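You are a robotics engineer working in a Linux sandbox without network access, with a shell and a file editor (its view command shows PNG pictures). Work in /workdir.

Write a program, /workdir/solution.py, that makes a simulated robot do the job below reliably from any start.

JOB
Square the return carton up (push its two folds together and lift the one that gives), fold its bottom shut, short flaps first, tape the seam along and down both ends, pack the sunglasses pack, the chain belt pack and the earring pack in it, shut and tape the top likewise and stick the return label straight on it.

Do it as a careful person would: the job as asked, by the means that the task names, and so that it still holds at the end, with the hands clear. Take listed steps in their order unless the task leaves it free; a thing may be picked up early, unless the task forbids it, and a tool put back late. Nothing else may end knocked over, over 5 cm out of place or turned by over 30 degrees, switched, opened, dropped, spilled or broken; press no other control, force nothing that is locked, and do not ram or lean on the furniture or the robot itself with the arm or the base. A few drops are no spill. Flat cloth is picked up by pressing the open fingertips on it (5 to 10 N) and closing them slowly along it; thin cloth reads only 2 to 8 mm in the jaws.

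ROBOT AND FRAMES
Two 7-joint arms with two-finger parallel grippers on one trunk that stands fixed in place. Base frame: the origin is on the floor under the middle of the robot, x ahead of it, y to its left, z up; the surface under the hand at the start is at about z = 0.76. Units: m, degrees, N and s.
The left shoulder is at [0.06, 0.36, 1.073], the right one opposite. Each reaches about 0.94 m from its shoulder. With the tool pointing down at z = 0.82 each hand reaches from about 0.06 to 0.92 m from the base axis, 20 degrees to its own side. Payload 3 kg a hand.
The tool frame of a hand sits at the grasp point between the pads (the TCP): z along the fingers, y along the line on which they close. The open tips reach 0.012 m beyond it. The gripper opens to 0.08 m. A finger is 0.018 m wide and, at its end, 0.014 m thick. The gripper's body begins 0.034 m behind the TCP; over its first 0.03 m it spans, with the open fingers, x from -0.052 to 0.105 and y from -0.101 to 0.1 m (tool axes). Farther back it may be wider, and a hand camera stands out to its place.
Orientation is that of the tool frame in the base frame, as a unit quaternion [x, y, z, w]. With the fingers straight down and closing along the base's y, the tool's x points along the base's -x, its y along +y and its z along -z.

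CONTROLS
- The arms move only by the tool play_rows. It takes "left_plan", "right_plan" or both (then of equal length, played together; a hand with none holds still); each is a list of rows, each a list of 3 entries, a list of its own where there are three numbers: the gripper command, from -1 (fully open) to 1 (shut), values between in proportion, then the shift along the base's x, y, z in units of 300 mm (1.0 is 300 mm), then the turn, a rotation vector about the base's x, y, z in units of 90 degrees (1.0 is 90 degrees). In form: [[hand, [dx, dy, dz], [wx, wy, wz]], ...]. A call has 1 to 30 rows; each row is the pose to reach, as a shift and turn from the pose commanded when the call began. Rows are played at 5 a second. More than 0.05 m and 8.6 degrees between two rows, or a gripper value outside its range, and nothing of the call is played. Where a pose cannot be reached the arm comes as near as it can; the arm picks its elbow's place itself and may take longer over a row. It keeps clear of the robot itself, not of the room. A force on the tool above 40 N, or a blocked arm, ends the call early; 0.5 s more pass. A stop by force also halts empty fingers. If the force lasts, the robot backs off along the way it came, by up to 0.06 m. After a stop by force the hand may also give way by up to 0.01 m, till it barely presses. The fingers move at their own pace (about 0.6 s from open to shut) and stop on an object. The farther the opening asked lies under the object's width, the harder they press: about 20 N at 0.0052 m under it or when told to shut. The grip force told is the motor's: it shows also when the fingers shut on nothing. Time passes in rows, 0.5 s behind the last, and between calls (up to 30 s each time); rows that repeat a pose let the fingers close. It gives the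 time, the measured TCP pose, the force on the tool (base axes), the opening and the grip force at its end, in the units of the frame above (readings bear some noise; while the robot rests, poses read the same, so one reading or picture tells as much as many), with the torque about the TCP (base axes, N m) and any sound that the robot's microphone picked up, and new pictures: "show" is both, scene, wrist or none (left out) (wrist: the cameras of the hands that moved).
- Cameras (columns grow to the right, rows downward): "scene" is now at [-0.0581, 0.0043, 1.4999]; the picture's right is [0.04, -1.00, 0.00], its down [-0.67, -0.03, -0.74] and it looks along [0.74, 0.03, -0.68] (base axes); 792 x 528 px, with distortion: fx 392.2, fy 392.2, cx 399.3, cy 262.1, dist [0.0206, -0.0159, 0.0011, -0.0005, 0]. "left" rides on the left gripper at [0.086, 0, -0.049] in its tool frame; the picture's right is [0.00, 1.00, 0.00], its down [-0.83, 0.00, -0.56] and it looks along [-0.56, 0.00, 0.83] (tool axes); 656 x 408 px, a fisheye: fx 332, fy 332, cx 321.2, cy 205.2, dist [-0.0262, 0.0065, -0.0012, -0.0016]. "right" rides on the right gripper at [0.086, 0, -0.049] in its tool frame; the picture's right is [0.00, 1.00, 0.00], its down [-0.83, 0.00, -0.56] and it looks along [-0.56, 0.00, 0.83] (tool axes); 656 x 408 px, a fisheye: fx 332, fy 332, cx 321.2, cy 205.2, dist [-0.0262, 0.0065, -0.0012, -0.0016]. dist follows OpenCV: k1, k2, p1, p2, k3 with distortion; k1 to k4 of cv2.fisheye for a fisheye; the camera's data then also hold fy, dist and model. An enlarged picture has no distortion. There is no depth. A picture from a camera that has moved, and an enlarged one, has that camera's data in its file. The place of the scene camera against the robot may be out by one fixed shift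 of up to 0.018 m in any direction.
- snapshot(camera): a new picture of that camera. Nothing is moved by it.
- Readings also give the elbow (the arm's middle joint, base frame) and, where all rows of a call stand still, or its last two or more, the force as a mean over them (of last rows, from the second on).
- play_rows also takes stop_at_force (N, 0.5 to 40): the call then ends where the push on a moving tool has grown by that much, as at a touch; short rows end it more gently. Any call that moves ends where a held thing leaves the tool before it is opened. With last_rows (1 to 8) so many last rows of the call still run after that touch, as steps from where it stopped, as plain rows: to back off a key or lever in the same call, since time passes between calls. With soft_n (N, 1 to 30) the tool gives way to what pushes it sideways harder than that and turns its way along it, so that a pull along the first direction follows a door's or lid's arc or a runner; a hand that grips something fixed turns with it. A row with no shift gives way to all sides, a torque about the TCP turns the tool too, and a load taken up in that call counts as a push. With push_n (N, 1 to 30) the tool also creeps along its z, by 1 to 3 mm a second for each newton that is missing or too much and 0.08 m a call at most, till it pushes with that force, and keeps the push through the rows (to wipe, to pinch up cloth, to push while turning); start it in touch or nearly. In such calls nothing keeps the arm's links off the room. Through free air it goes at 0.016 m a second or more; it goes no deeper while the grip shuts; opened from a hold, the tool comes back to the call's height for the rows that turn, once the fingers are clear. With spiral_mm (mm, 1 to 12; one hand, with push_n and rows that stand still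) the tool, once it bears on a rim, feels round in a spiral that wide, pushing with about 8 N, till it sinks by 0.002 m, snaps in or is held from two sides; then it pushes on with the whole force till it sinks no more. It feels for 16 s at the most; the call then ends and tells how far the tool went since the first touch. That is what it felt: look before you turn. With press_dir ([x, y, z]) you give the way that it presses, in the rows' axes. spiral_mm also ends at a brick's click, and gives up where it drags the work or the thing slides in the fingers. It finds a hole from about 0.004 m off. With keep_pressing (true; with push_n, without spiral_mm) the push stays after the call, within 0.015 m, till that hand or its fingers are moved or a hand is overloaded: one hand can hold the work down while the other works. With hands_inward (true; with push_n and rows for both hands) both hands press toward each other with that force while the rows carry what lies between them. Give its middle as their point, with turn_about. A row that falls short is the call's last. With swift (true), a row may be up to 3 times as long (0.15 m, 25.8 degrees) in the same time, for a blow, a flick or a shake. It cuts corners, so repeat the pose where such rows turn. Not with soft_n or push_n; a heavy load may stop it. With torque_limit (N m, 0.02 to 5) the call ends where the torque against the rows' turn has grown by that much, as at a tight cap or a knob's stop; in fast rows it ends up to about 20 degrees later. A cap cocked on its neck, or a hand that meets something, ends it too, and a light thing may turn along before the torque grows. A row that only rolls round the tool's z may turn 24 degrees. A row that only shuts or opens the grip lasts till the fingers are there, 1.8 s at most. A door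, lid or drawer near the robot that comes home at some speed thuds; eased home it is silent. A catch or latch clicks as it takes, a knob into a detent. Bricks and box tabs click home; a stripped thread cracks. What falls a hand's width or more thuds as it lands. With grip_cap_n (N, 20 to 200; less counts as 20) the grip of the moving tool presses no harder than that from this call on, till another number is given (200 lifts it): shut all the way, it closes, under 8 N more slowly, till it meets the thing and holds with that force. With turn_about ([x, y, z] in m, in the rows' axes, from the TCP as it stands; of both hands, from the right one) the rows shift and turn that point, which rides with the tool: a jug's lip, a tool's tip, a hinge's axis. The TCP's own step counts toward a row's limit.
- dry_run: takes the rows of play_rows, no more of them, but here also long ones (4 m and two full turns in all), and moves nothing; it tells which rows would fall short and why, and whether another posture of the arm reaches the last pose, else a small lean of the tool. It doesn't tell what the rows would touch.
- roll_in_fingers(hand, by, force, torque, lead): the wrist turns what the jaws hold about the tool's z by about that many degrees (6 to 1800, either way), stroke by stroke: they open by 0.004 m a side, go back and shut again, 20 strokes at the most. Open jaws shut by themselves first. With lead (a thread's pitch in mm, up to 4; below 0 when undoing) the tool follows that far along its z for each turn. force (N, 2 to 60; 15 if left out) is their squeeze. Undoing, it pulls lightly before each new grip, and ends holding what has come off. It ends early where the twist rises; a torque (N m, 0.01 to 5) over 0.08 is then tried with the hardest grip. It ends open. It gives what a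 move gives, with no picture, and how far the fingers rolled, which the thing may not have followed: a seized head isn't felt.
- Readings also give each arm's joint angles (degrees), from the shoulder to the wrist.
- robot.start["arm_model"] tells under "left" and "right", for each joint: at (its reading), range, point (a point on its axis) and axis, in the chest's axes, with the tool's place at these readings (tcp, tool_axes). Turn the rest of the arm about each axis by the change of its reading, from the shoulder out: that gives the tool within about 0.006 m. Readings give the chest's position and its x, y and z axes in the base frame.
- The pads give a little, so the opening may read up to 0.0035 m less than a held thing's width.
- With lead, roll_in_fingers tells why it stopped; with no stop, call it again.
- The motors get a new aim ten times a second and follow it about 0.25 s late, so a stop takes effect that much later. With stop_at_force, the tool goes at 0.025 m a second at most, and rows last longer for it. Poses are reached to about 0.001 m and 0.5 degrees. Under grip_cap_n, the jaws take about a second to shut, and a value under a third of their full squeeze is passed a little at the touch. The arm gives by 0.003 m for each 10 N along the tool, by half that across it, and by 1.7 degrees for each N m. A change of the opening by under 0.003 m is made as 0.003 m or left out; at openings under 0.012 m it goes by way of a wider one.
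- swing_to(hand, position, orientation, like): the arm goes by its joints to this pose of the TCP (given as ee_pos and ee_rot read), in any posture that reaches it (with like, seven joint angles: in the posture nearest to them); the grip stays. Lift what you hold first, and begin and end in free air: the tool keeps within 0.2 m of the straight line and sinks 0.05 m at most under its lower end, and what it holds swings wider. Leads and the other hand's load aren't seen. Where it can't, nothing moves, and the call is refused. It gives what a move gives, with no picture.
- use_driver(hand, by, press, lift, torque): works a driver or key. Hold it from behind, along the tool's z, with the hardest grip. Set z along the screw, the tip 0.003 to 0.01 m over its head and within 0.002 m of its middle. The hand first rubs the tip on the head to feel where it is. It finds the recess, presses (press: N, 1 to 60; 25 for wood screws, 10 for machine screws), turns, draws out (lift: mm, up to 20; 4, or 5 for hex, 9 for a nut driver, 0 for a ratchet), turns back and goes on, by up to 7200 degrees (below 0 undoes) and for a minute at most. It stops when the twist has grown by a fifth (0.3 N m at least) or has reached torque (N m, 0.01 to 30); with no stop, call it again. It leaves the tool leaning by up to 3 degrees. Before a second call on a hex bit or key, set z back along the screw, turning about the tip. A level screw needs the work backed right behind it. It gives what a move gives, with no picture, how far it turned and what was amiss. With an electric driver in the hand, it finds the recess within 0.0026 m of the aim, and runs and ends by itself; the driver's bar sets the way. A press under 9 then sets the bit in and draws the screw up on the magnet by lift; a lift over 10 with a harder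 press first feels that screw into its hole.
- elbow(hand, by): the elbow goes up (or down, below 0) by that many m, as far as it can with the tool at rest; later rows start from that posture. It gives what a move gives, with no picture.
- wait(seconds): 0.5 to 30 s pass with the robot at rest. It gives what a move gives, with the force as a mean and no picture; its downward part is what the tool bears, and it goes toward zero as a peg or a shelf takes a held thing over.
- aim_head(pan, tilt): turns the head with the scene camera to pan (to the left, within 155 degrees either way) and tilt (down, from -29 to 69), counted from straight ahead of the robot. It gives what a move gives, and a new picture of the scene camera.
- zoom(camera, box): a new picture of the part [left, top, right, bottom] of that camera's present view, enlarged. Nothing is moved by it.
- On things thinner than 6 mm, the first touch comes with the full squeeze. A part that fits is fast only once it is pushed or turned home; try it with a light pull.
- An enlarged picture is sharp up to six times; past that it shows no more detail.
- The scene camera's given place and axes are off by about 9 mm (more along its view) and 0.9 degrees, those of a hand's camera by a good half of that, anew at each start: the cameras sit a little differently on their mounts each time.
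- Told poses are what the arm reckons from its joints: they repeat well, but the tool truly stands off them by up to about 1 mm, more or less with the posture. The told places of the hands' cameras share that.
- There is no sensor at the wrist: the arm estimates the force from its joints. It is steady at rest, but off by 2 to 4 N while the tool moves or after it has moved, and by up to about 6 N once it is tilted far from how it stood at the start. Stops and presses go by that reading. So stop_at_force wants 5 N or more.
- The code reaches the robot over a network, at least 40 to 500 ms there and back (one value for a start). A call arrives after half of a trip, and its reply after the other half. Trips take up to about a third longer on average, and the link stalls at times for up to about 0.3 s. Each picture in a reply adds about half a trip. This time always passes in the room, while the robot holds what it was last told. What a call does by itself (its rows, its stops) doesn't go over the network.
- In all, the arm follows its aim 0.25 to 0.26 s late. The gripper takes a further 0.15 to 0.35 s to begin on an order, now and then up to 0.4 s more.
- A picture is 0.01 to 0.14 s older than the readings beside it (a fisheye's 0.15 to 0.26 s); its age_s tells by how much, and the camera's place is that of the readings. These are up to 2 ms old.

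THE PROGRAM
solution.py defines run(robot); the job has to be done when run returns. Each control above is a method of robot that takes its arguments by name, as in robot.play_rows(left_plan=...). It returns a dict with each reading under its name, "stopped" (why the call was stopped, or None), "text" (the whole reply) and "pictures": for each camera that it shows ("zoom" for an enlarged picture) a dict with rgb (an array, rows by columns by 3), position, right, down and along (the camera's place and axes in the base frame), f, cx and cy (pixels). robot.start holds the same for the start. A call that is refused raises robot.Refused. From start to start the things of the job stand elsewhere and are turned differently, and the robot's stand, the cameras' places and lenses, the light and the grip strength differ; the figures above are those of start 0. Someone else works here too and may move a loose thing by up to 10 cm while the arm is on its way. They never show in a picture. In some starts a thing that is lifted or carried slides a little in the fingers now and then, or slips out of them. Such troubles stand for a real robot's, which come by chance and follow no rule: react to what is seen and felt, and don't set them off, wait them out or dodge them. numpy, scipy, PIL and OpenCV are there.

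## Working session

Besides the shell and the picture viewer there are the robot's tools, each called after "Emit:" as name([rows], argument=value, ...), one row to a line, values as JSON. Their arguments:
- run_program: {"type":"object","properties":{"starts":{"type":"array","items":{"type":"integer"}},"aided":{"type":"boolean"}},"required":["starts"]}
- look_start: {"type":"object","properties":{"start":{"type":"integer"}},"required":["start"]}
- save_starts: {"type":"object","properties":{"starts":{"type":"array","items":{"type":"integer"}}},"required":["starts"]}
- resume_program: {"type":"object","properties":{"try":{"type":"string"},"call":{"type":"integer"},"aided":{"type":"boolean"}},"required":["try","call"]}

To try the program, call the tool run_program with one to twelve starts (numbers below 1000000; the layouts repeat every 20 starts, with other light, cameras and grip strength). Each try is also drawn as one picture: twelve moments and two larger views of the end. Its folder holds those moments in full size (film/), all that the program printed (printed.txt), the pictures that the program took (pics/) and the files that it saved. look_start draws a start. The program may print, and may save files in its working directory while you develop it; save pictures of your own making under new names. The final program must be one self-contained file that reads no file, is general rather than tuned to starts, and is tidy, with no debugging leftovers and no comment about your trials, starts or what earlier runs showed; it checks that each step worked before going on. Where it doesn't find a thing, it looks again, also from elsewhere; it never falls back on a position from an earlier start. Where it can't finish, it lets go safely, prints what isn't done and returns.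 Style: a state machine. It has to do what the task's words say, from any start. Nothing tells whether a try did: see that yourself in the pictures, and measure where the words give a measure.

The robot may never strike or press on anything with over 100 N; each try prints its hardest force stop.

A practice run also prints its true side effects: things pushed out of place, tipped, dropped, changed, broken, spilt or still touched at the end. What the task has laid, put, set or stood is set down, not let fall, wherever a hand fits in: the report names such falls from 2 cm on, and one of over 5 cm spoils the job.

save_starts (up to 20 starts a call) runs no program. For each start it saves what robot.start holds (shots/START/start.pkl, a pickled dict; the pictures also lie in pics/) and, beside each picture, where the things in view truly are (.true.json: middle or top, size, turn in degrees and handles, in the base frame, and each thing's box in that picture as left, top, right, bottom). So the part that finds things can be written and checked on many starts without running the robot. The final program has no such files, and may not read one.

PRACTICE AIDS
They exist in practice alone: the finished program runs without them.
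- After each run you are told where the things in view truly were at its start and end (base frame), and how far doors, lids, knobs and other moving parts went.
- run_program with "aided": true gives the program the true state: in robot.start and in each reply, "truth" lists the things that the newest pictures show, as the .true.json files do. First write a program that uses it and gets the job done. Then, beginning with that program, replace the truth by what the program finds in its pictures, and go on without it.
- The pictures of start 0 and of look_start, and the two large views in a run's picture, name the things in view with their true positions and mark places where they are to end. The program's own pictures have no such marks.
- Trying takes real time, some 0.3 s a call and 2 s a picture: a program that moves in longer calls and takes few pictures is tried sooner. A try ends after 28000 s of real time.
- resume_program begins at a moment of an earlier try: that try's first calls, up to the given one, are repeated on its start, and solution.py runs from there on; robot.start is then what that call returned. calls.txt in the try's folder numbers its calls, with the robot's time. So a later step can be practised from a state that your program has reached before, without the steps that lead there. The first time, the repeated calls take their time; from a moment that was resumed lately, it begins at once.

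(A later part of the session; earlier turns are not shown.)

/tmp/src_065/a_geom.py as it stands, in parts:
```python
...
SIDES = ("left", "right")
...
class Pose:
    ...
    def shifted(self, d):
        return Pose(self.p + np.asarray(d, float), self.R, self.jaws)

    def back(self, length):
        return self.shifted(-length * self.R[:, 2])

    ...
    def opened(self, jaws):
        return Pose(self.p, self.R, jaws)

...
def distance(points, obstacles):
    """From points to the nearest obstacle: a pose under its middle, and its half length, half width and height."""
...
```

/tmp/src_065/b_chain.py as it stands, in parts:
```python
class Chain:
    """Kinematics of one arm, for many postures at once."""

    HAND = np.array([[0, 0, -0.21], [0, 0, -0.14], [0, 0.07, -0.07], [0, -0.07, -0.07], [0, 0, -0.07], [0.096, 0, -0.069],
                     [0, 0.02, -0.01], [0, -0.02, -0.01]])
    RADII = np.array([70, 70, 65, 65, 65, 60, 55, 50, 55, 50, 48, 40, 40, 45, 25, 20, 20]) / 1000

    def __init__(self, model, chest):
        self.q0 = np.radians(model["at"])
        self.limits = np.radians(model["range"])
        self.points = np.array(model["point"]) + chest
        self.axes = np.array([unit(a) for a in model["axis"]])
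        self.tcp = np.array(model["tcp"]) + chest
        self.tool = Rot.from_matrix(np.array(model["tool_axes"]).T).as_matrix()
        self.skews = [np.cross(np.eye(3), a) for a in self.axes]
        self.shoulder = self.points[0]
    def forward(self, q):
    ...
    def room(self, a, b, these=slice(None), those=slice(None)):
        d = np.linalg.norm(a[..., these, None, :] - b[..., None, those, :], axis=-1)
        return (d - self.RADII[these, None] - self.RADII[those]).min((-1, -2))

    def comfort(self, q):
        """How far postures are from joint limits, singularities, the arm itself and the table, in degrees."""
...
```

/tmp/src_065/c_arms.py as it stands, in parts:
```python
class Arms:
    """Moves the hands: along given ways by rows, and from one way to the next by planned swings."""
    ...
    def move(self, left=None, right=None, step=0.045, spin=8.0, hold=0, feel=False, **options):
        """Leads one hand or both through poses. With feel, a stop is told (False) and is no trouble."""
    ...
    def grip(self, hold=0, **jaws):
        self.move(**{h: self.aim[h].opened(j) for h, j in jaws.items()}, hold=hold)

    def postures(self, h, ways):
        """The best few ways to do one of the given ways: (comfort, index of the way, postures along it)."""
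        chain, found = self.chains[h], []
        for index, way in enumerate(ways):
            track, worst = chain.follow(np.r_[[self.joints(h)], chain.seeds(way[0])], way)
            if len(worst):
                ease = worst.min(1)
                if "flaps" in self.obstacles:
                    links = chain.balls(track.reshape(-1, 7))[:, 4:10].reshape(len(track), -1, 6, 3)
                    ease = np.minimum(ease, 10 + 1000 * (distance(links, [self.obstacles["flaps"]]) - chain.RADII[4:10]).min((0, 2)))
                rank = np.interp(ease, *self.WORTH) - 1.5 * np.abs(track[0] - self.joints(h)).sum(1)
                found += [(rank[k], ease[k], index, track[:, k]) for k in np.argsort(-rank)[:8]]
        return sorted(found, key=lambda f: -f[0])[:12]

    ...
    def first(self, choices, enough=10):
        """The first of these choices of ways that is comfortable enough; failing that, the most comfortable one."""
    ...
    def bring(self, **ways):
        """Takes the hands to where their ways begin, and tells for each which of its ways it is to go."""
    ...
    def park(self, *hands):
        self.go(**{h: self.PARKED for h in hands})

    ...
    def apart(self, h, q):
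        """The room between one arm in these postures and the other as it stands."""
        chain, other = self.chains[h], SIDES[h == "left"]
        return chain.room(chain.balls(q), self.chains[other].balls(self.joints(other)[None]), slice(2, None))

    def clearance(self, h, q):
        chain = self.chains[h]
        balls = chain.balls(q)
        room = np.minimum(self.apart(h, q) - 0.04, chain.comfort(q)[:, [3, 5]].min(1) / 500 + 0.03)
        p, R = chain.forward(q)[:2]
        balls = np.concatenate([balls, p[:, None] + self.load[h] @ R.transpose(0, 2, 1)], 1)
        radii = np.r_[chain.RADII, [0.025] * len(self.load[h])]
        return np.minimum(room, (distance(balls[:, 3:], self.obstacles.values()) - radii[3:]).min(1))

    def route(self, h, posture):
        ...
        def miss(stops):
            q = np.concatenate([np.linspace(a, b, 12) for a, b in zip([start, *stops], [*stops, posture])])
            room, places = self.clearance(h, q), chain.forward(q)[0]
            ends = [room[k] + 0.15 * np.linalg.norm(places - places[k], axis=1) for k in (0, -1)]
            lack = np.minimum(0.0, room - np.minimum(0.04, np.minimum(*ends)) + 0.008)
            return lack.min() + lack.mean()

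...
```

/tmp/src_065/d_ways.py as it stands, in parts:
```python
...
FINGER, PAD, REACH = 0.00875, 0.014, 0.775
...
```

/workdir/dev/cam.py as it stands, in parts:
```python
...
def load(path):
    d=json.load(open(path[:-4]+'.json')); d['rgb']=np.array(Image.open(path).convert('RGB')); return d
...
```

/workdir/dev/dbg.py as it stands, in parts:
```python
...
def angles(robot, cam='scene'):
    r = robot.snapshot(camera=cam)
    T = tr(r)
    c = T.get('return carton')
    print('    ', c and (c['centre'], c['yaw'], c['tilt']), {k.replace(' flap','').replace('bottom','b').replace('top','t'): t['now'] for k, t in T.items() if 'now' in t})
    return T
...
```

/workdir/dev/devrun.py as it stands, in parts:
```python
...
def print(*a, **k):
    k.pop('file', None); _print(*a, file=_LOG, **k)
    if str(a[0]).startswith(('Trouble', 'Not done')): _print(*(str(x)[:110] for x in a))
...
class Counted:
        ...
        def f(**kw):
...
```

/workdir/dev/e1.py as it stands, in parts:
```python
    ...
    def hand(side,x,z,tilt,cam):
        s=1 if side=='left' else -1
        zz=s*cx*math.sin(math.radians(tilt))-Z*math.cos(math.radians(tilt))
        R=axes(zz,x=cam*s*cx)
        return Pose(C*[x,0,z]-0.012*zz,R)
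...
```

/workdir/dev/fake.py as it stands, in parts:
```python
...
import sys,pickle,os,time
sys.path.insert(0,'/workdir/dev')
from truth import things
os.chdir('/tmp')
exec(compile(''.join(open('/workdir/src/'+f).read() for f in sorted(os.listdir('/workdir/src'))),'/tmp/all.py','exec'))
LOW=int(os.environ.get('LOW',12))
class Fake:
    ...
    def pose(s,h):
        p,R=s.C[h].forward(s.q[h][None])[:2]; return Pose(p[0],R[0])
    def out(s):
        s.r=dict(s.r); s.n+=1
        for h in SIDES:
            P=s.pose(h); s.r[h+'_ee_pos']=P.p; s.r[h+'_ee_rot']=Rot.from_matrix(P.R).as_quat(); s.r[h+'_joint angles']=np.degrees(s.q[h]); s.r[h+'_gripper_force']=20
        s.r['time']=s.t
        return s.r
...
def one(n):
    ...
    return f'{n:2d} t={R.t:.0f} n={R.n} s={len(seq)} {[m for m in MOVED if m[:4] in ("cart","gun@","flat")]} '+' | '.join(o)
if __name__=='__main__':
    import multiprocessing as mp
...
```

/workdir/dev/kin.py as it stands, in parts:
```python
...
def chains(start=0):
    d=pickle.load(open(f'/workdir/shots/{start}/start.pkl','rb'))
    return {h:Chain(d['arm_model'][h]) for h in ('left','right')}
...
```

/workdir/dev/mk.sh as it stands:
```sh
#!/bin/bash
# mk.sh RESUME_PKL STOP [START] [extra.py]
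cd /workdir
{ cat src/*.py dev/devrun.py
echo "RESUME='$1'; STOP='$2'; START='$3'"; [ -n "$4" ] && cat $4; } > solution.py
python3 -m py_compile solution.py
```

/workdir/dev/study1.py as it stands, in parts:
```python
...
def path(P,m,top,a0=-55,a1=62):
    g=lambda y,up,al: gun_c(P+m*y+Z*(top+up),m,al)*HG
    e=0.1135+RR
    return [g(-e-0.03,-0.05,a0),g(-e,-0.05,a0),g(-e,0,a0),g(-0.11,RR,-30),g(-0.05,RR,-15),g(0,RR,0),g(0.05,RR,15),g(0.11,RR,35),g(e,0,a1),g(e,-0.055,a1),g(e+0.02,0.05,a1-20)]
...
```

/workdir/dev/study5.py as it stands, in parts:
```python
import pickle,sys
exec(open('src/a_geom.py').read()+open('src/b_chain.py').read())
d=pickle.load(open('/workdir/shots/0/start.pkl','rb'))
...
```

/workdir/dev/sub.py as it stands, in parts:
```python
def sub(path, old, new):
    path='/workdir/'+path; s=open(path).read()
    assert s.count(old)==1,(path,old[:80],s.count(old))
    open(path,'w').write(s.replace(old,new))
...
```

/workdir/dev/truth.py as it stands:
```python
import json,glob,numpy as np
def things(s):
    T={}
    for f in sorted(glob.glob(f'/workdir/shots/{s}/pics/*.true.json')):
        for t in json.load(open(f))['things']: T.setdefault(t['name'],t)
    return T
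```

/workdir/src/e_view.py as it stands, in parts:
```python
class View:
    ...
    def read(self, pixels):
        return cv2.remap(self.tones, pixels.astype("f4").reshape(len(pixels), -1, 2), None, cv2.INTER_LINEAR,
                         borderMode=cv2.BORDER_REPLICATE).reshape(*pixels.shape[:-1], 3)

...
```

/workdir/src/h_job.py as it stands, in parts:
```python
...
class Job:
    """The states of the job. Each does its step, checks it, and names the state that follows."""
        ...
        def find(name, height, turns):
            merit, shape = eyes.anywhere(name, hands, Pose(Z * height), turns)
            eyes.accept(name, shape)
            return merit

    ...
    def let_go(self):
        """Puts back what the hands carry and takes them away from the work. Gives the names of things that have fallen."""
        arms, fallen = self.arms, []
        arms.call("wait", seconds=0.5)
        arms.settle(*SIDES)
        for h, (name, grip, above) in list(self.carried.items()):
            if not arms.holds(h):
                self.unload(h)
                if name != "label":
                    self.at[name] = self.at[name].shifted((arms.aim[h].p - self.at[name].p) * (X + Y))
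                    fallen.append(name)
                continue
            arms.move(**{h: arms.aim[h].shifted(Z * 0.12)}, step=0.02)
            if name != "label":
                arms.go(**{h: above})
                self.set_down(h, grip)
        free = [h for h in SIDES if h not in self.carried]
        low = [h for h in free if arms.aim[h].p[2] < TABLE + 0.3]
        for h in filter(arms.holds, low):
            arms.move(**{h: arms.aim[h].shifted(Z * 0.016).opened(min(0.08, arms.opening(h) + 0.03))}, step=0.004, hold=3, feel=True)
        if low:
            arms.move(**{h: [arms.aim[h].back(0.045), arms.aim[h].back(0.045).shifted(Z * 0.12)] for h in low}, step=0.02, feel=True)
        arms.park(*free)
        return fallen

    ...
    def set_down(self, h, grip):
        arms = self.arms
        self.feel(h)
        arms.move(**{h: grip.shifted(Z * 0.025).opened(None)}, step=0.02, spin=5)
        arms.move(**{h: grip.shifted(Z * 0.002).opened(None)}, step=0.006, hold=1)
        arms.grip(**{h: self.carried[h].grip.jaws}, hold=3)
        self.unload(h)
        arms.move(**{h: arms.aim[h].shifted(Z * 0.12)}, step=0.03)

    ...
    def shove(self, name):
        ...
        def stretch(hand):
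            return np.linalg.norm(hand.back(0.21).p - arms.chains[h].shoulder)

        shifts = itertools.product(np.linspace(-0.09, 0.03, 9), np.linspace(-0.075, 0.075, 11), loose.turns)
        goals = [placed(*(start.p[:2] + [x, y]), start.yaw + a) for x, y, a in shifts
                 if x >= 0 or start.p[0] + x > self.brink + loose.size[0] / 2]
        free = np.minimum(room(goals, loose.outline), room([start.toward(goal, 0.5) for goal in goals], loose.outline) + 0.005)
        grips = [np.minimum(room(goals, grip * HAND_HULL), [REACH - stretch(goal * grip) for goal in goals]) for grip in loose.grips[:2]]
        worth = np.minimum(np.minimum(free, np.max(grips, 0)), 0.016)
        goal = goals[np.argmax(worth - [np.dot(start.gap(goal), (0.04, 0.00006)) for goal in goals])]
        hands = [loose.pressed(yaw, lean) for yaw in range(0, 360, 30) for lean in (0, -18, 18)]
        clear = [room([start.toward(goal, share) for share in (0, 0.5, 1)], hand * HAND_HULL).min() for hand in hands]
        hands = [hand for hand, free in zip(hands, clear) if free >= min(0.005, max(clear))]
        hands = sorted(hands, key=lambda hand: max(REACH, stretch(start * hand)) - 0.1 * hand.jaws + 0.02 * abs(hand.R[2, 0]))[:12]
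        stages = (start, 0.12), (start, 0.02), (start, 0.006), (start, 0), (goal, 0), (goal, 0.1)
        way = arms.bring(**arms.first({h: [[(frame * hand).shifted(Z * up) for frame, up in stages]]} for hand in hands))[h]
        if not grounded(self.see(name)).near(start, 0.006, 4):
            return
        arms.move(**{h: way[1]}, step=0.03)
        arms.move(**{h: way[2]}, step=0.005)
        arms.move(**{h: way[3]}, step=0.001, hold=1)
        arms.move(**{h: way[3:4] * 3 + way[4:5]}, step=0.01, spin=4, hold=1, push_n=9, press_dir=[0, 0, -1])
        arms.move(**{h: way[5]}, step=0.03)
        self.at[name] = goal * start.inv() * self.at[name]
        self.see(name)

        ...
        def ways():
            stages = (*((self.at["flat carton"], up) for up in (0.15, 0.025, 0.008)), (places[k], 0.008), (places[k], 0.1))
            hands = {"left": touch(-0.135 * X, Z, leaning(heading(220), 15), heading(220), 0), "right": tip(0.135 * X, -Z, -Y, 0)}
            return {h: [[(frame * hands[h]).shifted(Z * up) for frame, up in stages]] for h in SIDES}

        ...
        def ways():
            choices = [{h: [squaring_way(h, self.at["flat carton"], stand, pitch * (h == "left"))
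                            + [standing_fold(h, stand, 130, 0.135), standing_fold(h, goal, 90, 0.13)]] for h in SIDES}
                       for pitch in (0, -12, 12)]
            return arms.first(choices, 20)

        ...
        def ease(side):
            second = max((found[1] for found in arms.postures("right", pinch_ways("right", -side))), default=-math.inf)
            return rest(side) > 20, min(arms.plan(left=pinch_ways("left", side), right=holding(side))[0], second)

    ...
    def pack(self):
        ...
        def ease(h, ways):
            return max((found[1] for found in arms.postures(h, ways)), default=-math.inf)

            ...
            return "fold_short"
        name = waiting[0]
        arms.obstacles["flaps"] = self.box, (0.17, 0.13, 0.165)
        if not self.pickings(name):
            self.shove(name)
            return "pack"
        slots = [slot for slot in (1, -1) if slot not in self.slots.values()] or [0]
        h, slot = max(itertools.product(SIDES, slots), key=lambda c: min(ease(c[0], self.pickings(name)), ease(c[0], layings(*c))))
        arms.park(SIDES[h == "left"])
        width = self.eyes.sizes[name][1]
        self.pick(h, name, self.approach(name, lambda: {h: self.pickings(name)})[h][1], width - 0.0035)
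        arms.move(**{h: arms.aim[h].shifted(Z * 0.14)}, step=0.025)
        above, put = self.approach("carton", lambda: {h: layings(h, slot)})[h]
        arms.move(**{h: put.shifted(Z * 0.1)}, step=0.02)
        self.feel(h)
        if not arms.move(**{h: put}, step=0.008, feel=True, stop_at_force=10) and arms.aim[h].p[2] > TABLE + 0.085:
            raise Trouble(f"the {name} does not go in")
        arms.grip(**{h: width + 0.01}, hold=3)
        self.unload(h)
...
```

```bash
cd /workdir && grep -n -A14 "^def distance" src/a_geom.py && cat dev/sub.py && cp -r src /tmp/src_066 && cat > /tmp/ed.py <<'E'
import sys; sys.path.insert(0,'/workdir/dev')
from sub import sub
sub('src/b_chain.py','''        return (d - self.RADII[these, None] - self.RADII[those]).min((-1, -2))''','''        return (d - self.BERTHS[these, None] - self.BERTHS[those]).min((-1, -2))''')
sub('src/b_chain.py','''45, 25, 20, 20]) / 1000
''','''45, 25, 20, 20]) / 1000
    BERTHS = RADII + 0.02 * (np.arange(len(RADII)) == 6)
''')
sub('src/c_arms.py','''    def clearance(self, h, q):
        chain = self.chains[h]
        balls = chain.balls(q)
        room = np.minimum(self.apart(h, q) - 0.04, chain.comfort(q)[:, [3, 5]].min(1) / 500 + 0.03)
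        p, R = chain.forward(q)[:2]
        balls = np.concatenate([balls, p[:, None] + self.load[h] @ R.transpose(0, 2, 1)], 1)
        radii = np.r_[chain.RADII, [0.025] * len(self.load[h])]
        return np.minimum(room, (distance(balls[:, 3:], self.obstacles.values()) - radii[3:]).min(1))
''','''    def clearance(self, h, q):
        """For each posture, the room to the other arm, to the robot's body and to each obstacle."""
        chain = self.chains[h]
        p, R = chain.forward(q)[:2]
        balls = np.concatenate([chain.balls(q)[:, 3:], p[:, None] + self.load[h] @ R.transpose(0, 2, 1)], 1)
        radii = np.r_[chain.RADII[3:], [0.025] * len(self.load[h])]
        return np.stack([self.apart(h, q) - 0.04, chain.comfort(q)[:, [3, 5]].min(1) / 500 + 0.03,
                         *((distance(balls, [obstacle]) - radii).min(1) for obstacle in self.obstacles.values())], 1)
''')
sub('src/c_arms.py','''np.linalg.norm(places - places[k], axis=1) for k in (0, -1)]
            lack = np.minimum(0.0, room - np.minimum(0.04, np.minimum(*ends)) + 0.008)''','''np.linalg.norm(places - places[k], axis=1)[:, None] for k in (0, -1)]
            lack = np.minimum(0.0, room - np.minimum(0.04, np.minimum(*ends)) + 0.008).min(1)''')
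sub('src/h_job.py','''        if low:
            arms.move(**{h: [arms.aim[h].back(0.045), arms.aim[h].back(0.045).shifted(Z * 0.12)] for h in low}, step=0.02, feel=True)
''','''        if low:
            with contextlib.suppress(Trouble):
                arms.move(**{h: [arms.aim[h].back(0.045), arms.aim[h].back(0.045).shifted(Z * 0.12)] for h in low}, step=0.02)
''')
sub('src/h_job.py','''opened(None)}, step=0.006, hold=1)
        arms.grip(**{h: self.carried''','''opened(None)}, step=0.003, hold=1, feel=True, stop_at_force=12)
        arms.grip(**{h: self.carried''')
sub('src/h_job.py','(0.04, 0.00006)','(0.04, 0.00012)')
sub('src/h_job.py','for lean in (0, -18, 18)]\n        clear','for lean in (0, -18, 18, -35)]\n        clear')
sub('src/h_job.py','''        hands = sorted(hands, key=lambda hand: max(REACH, stretch(start * hand)) - 0.1 * hand.jaws + 0.02 * abs(hand.R[2, 0]))[:12]
''','''        hands.sort(key=lambda hand: max(REACH - 0.02, stretch(start * hand), stretch(goal * hand))
                   - 0.2 * hand.jaws + 0.01 * abs(hand.R[2, 0]))
''')
sub('src/h_job.py','''        way = arms.bring(**arms.first({h: [[(frame * hand).shifted(Z * up) for frame, up in stages]]} for hand in hands))[h]
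''','''        arms.park(SIDES[h == "left"])
        way = arms.bring(**arms.first({h: [[(frame * hand).shifted(Z * up) for frame, up in stages]]} for hand in hands[:16]))[h]
''')
sub('src/h_job.py','''        arms.move(**{h: way[3]}, step=0.001, hold=1)
        arms.move(**{h: way[3:4] * 3 + way[4:5]}, step=0.01, spin=4, hold=1, push_n=9, press_dir=[0, 0, -1])
''','''        arms.move(**{h: way[3]}, step=0.001, hold=2)
        sink = np.clip(0.0003 * (11 - arms.last[h + "_ft_force"][2]), -0.002, 0.004)
        arms.move(**{h: [pose.shifted(-Z * sink) for pose in way[3:5]]}, step=0.01, spin=4, hold=1)
''')
E
python3 /tmp/ed.py && sed -i "s/s.r\[h+'_gripper_force'\]=20/s.r[h+'_gripper_force']=20; s.r[h+'_ft_force']=[0,0,6]/" dev/fake.py && export OMP_NUM_THREADS=1 && (time timeout 570 python3 dev/fake.py > /tmp/fake_new.txt) 2>&1 | grep real; cut -c1-330 /tmp/fake_new.txt
```

```text
141:def distance(points, obstacles):
142-    """From points to the nearest obstacle: a pose under its middle, and its half length, half width and height."""
143-    found = []
144-    for pose, size in obstacles:
145-        local = pose.inv() * points
146-        outside = np.concatenate([np.abs(local[..., :2]), local[..., 2:]], -1) - size
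147-        found.append(np.linalg.norm(np.maximum(outside, 0), axis=-1) + np.minimum(outside.max(-1), 0))
148-    return np.min(found, 0)
def sub(path, old, new):
    path='/workdir/'+path; s=open(path).read()
    assert s.count(old)==1,(path,old[:80],s.count(old))
    open(path,'w').write(s.replace(old,new))
def between(path, a, b, new):
    path='/workdir/'+path; s=open(path).read()
    assert s.count(a)==1,(path,a,s.count(a))
    i=s.index(a); j=s.index(b,i+1) if b else len(s)
    open(path,'w').write(s[:i]+new+s[j:])
real	2m47.202s
 0 t=941 n=362 s=44 [] fold_long.b 6arms | spread.t 2arms | fold_long.t 6arms | stick.t 1arms
 1 t=1003 n=394 s=46 [] fold_long.b 6arms | run_gun.b 3r6 | run_gun.b 3r6 | fold_long.t 6arms | run_gun.t 12rb | run_gun.t -18rb | stick.t 1arms
 2 t=962 n=368 s=44 [] fold_long.b 6arms | run_gun.b 6r6 | run_gun.b 6r6 | pack.t 10rJ | fold_long.t 6arms | stick.t 1arms
 3 t=983 n=386 s=44 [] fold_long.b 6arms | hold_shut.b 5l6 | run_gun.b 5lJ | hold_shut.b 5l6 | run_gun.b 5lJ | fold_long.t 6arms | run_gun.t 7r6 | hold_shut.t 7l6 | run_gun.t 8r6 | stick.t 1arms
 4 t=911 n=352 s=42 [] fold_long.b 6arms | fold_long.t 6arms | stick.t 1arms
 5 t=1022 n=398 s=45 [] fold_long.b 6arms | hold_shut.b 12l6 | run_gun.b 4r6 | hold_shut.b 12l6 | run_gun.b 4r6 | fold_long.t 6arms | run_gun.t 9r6 | hold_shut.t 10l6 | run_gun.t 9r6 | stick.t 1arms
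 6 t=943 n=368 s=43 [] fold_long.b 6arms | fold_long.t 6arms | stick.t 1arms
 7 t=948 n=367 s=43 [] fold_long.b 6arms | run_gun.b 8r6 | run_gun.b 8r6 | fold_long.t 6arms | stick.t 1arms
 8 t=966 n=373 s=44 [] fold_long.b 6arms | hold_shut.b 6lb | run_gun.b 6lb | hold_shut.b 6lb | run_gun.b 6lb | fold_long.t 6arms | hold_shut.t 7l6 | run_gun.t 7lJ | hold_shut.t 7l6 | run_gun.t 7lJ | stick.t 1arms
 9 t=992 n=386 s=45 [] fold_long.b 6arms | run_gun.b 8r6 | run_gun.b 8r6 | fold_long.t 6arms | stick.t 1arms
10 t=943 n=361 s=44 [] fold_long.b 6arms | turn_round.b 10arms | run_gun.b 10r6 | spread.t 0arms | fold_long.t 6arms | turn_round.t 9arms | stick.t 1arms
11 t=957 n=375 s=44 [] fold_long.b 6arms | spread.t -3arms | fold_long.t 6arms | stick.t 1arms
12 t=969 n=370 s=45 [] fold_long.b 6arms | run_gun.b 0rb | run_gun.b 0rb | spread.t 7arms | fold_long.t 6arms | stick.t 1arms
13 t=971 n=375 s=44 [] fold_long.b 6arms | run_gun.b 7r6 | run_gun.b 7r6 | fold_long.t 6arms | run_gun.t 12r6 | run_gun.t 12r6 | stick.t 1arms
14 t=967 n=371 s=45 [] fold_long.b 6arms | spread.t 5arms | fold_long.t 6arms | stick.t 1arms
15 t=961 n=373 s=44 [] fold_long.b 6arms | run_gun.b 5r6 | run_gun.b 5r6 | spread.t 11arms | fold_long.t 6arms | stick.t 1arms
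16 t=947 n=365 s=43 [] fold_long.b 6arms | run_gun.b 11r6 | run_gun.b 11r6 | fold_long.t 6arms | hold_shut.t 9l6 | run_gun.t 10l6 | hold_shut.t 9l6 | run_gun.t 10l6 | stick.t 1arms
17 t=974 n=380 s=45 [] fold_long.b 6arms | spread.t -6arms | pack.t 9l4 | fold_long.t 6arms | stick.t 1arms
18 t=937 n=364 s=43 [] fold_long.b 6arms | run_gun.b 11r6 | run_gun.b 11r6 | fold_long.t 6arms | stick.t 1arms
19 t=962 n=376 s=45 [] fold_long.b 6arms | spread.t 3arms | pack.t 10lJ | fold_long.t 6arms | run_gun.t 10lJ | run_gun.t 10lJ | stick.t 1arms
```

```bash
cd /workdir && export OMP_NUM_THREADS=1 && cat > /tmp/sp.py <<'E'
import sys,os
src=open('/workdir/dev/fake.py').read().split("if __name__")[0]
exec(src)
_plan=Arms.plan; OUT=[]
def plan(self,**ways):
    r=_plan(self,**ways)
    if STATE[0]=='spread' and JOB.eyes.angles[0]<-20 and len(ways)==2:
        rs=self.postures('right',ways['right'])
        OUT.append(f"{r[0]:.0f} l{np.degrees(r[1]['left'][1]).round().astype(int)} r{np.degrees(r[1]['right'][1]).round().astype(int)} opts {[(round(f[0]),round(f[1]),round(np.degrees(f[3][0][2]))) for f in rs]}")
    return r
Arms.plan=plan
def stop(self): return None
Job.pack=stop
def two(n):
    OUT.clear(); s=one(n); return s[:3]+s[s.find('spread'):][:20]+' '+OUT[0]
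if __name__=='__main__':
    import multiprocessing as mp
    with mp.Pool(2) as p:
        for l in p.imap(two,[0,10,11,17,19,4]): print(l,flush=True)
E
python3 /tmp/sp.py; sed 's#/workdir/src#/tmp/src_066#g' dev/fake.py > /tmp/fake_old.py; python3 /tmp/fake_old.py 1 12 | cut -c1-300
```

```text
 0 spread.t 2arms 5 l[-10  34  64 109 -63  47  67] r[  27   40  -21   71   18   81 -156] opts [(26, 36, -29), (26, 36, -35), (26, 36, -37), (26, 36, -40), (26, 36, -23), (26, 35, -46), (26, 36, -22), (26, 36, -21)]
10 spread.t 0arms 4 l[ -1  38  60 102 -63  51  69] r[  24   36  -20   77   16   79 -159] opts [(27, 42, -31), (27, 42, -36), (27, 41, -37), (27, 41, -38), (27, 42, -26), (27, 42, -25), (27, 42, -22), (27, 42, -20)]
11 spread.t -3arms 1 l[ 15  34  50  98 -56  50  72] r[  37   27  -37   96   20   73 -168] opts [(27, 31, -56), (27, 31, -55), (27, 30, -58), (27, 33, -48), (27, 35, -41), (27, 36, -40), (27, 36, -39), (27, 37, -37)]
17 spread.t -6arms -1 l[ 14  39  52  93 -59  53  70] r[  31   30  -32   89   19   76 -168] opts [(27, 33, -47), (27, 31, -53), (27, 31, -53), (27, 30, -56), (27, 36, -39), (27, 36, -38), (27, 37, -35), (27, 38, -32)]
19 spread.t 3arms 9 l[ 20  42  50  88 -60  56  72] r[   2   23    0   96    4   71 -161] opts [(28, 42, -14), (28, 41, -15), (28, 43, -9), (28, 38, -24), (28, 38, -24), (28, 38, -25), (28, 46, -1), (28, 46, 0)]
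 4 s 27 l[ 11  29  51 105 -55  47  73] r[ 128  -54  -99   97  -47   84 -124] opts [(27, 30, -99), (26, 29, -92), (24, 48, -9), (24, 47, -13), (24, 46, -15), (24, 42, -26), (24, 42, -26), (24, 42, -27)]
 1 t=997 n=390 s=46 [] fold_long.b 6arms | run_gun.b 3r6 | run_gun.b 3r6 | fold_long.t 6arms | run_gun.t 12rb | run_gun.t 12rb | stick.t 1arms
12 t=958 n=369 s=45 [] fold_long.b 6arms | run_gun.b 0rb | run_gun.b 0rb | fold_long.t 6arms | stick.t 1arms
```

```bash
cd /workdir && export OMP_NUM_THREADS=1 && cat > /tmp/ed.py <<'E'
import sys; sys.path.insert(0,'/workdir/dev')
from sub import sub
sub('src/c_arms.py','''                found += [(rank[k], ease[k], index, track[:, k]) for k in np.argsort(-rank)[:8]]
        return sorted(found, key=lambda f: -f[0])[:12]''','''                for k in np.argsort(-rank):
                    if all(f[2] != index or np.abs(f[3][0] - track[0, k]).max() > 0.2 for f in found):
                        found.append((rank[k], ease[k], index, track[:, k]))
        return sorted(found, key=lambda f: -f[0])[:14]''')
E
python3 /tmp/ed.py; (time timeout 570 python3 dev/fake.py > /tmp/fake_new.txt) 2>&1 | grep real; sed 's/fold_long.[bt] 6arms | //g; s/stick.t 1arms//' /tmp/fake_new.txt | cut -c1-250
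```

```text
real	2m44.815s
 0 t=944 n=363 s=44 [] 
 1 t=1003 n=394 s=46 [] run_gun.b 3r6 | run_gun.b 3r6 | run_gun.t 12rb | run_gun.t -18rb | 
 2 t=966 n=370 s=44 [] run_gun.b 6r6 | run_gun.b 6r6 | pack.t 10rJ | 
 3 t=984 n=386 s=44 [] hold_shut.b 5l6 | run_gun.b 5lJ | hold_shut.b 5l6 | run_gun.b 5lJ | run_gun.t 7r6 | hold_shut.t 7l6 | run_gun.t 8r6 | 
 4 t=911 n=352 s=42 [] 
 5 t=1022 n=398 s=45 [] hold_shut.b 12l6 | run_gun.b 4r6 | hold_shut.b 12l6 | run_gun.b 4r6 | run_gun.t 9r6 | hold_shut.t 10l6 | run_gun.t 9r6 | 
 6 t=950 n=369 s=43 [] 
 7 t=953 n=368 s=43 [] run_gun.b 8r6 | run_gun.b 8r6 | 
 8 t=963 n=373 s=44 [] hold_shut.b 6lb | run_gun.b 6lb | hold_shut.b 6lb | run_gun.b 6lb | hold_shut.t 7l6 | run_gun.t 7lJ | hold_shut.t 7l6 | run_gun.t 7lJ | 
 9 t=992 n=386 s=45 [] run_gun.b 8r6 | run_gun.b 8r6 | 
10 t=949 n=364 s=44 [] run_gun.b 10r6 | 
11 t=955 n=374 s=44 [] 
12 t=972 n=371 s=45 [] run_gun.b 0rb | run_gun.b 0rb | 
13 t=969 n=374 s=44 [] run_gun.b 7r6 | run_gun.b 7r6 | run_gun.t 12r6 | run_gun.t 12r6 | 
14 t=970 n=372 s=45 [] 
15 t=964 n=374 s=44 [] run_gun.b 5r6 | run_gun.b 5r6 | 
16 t=950 n=366 s=43 [] run_gun.b 11r6 | run_gun.b 11r6 | hold_shut.t 9l6 | run_gun.t 10l6 | hold_shut.t 9l6 | run_gun.t 10l6 | 
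17 t=972 n=379 s=45 [] pack.t 9l4 | 
18 t=937 n=364 s=43 [] run_gun.b 11r6 | run_gun.b 11r6 | 
19 t=967 n=379 s=45 [] pack.t 10lJ | run_gun.t 10lJ | run_gun.t 10lJ | 
```

```bash
cd /workdir && export OMP_NUM_THREADS=1 && cat > /tmp/sp.py <<'E'
import sys,os,traceback
src=open('/workdir/dev/fake.py').read().split("if __name__")[0]
exec(src)
_plan=Arms.plan
def plan(self,**ways):
    r=_plan(self,**ways)
    if STATE[0]=='run_gun': print(JOB.end,f"{r[0]:.0f} r{np.degrees(r[1]['right'][1]).round().astype(int)}",[(round(f[0]),round(f[1])) for f in self.postures('right',ways['right'])])
    return r
Arms.plan=plan
_c=Fake.check
def check(s):
    was=s.low; _c(s)
    if s.low<was and s.low[0]<0: print('  ',s.low,[f.lineno for f in traceback.extract_stack() if f.name=='run_gun'],np.round(s.pose('right').p,3),np.degrees(s.q['right']).round())
Fake.check=check
one(1)
E
python3 /tmp/sp.py | cut -c1-200 | awk 'NR<8 || NR%4==0' | head -30; grep -n "" /dev/null; cat src/*.py | sed -n '1670,1690p' | cut -c1-80 | cat -n | head -5; cat src/*.py | grep -n "def run_gun"
```

```text
bottom 3 r[ 25  21 -37 128  72  22  96] [(-17, 3), (-19, 2), (-28, -1), (-29, -1), (-37, -2), (-51, -9), (-71, -15), (-75, -14), (-127, -31), (-129, -34), (-142, -38)]
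bottom 3 r[ 25  21 -37 128  72  22  96] [(-21, 3), (-32, -1), (-33, -1), (-42, -2), (-55, -9), (-75, -15), (-80, -14), (-129, -31), (-133, -34), (-145, -38)]
top 18 r[ 48  33 -63 127  85  36  92] [(12, 18), (4, 11), (2, 13), (-27, -1), (-43, -6), (-67, -14), (-83, -17), (-119, -30), (-141, -38)]
top 13 r[-140  -27  127  127   79   30   93] [(5, 13), (0, 18), (-7, 11), (-42, -2), (-61, -9), (-79, -15), (-80, -17), (-131, -30), (-147, -38)]
   (np.float64(-0.7840690449106014), 'rb') [1691] [ 0.641 -0.238  1.038] [-82. -50.  85. 138. 132.  59. -84.]
   (np.float64(-2.870809593094381), 'rb') [1691] [ 0.639 -0.233  1.038] [-81. -50.  85. 139. 132.  59. -83.]
   (np.float64(-4.9197063382820785), 'rb') [1691] [ 0.636 -0.227  1.038] [-80. -50.  85. 139. 133.  58. -83.]
   (np.float64(-6.929040668028436), 'rb') [1691] [ 0.634 -0.222  1.038] [-79. -51.  85. 139. 133.  57. -83.]
   (np.float64(-14.537597710248123), 'rb') [1691] [ 0.625 -0.199  1.038] [-75. -51.  85. 139. 134.  55. -82.]
     1	                    (edge - r + 0.007, -0.005, -55), (edge - r + 0.004, 0.008, -
     2	                    (edge + 0.012, r + 0.005, -25), (edge + 0.015, r - 0.004, -2
     3	                    (0.012, 0.03, -35), (-0.04, 0.13, -45)]
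     4	        grip = gun * GUN_GRIP
     5	        path = self.within([taping(self.top, *station) * GUN_GRIP for station in
1678:    def run_gun(self):
```

```bash
cd /workdir && cp -r src /tmp/src_067 && dev/mk.sh "" "" ""
```

```text
(no output)
```

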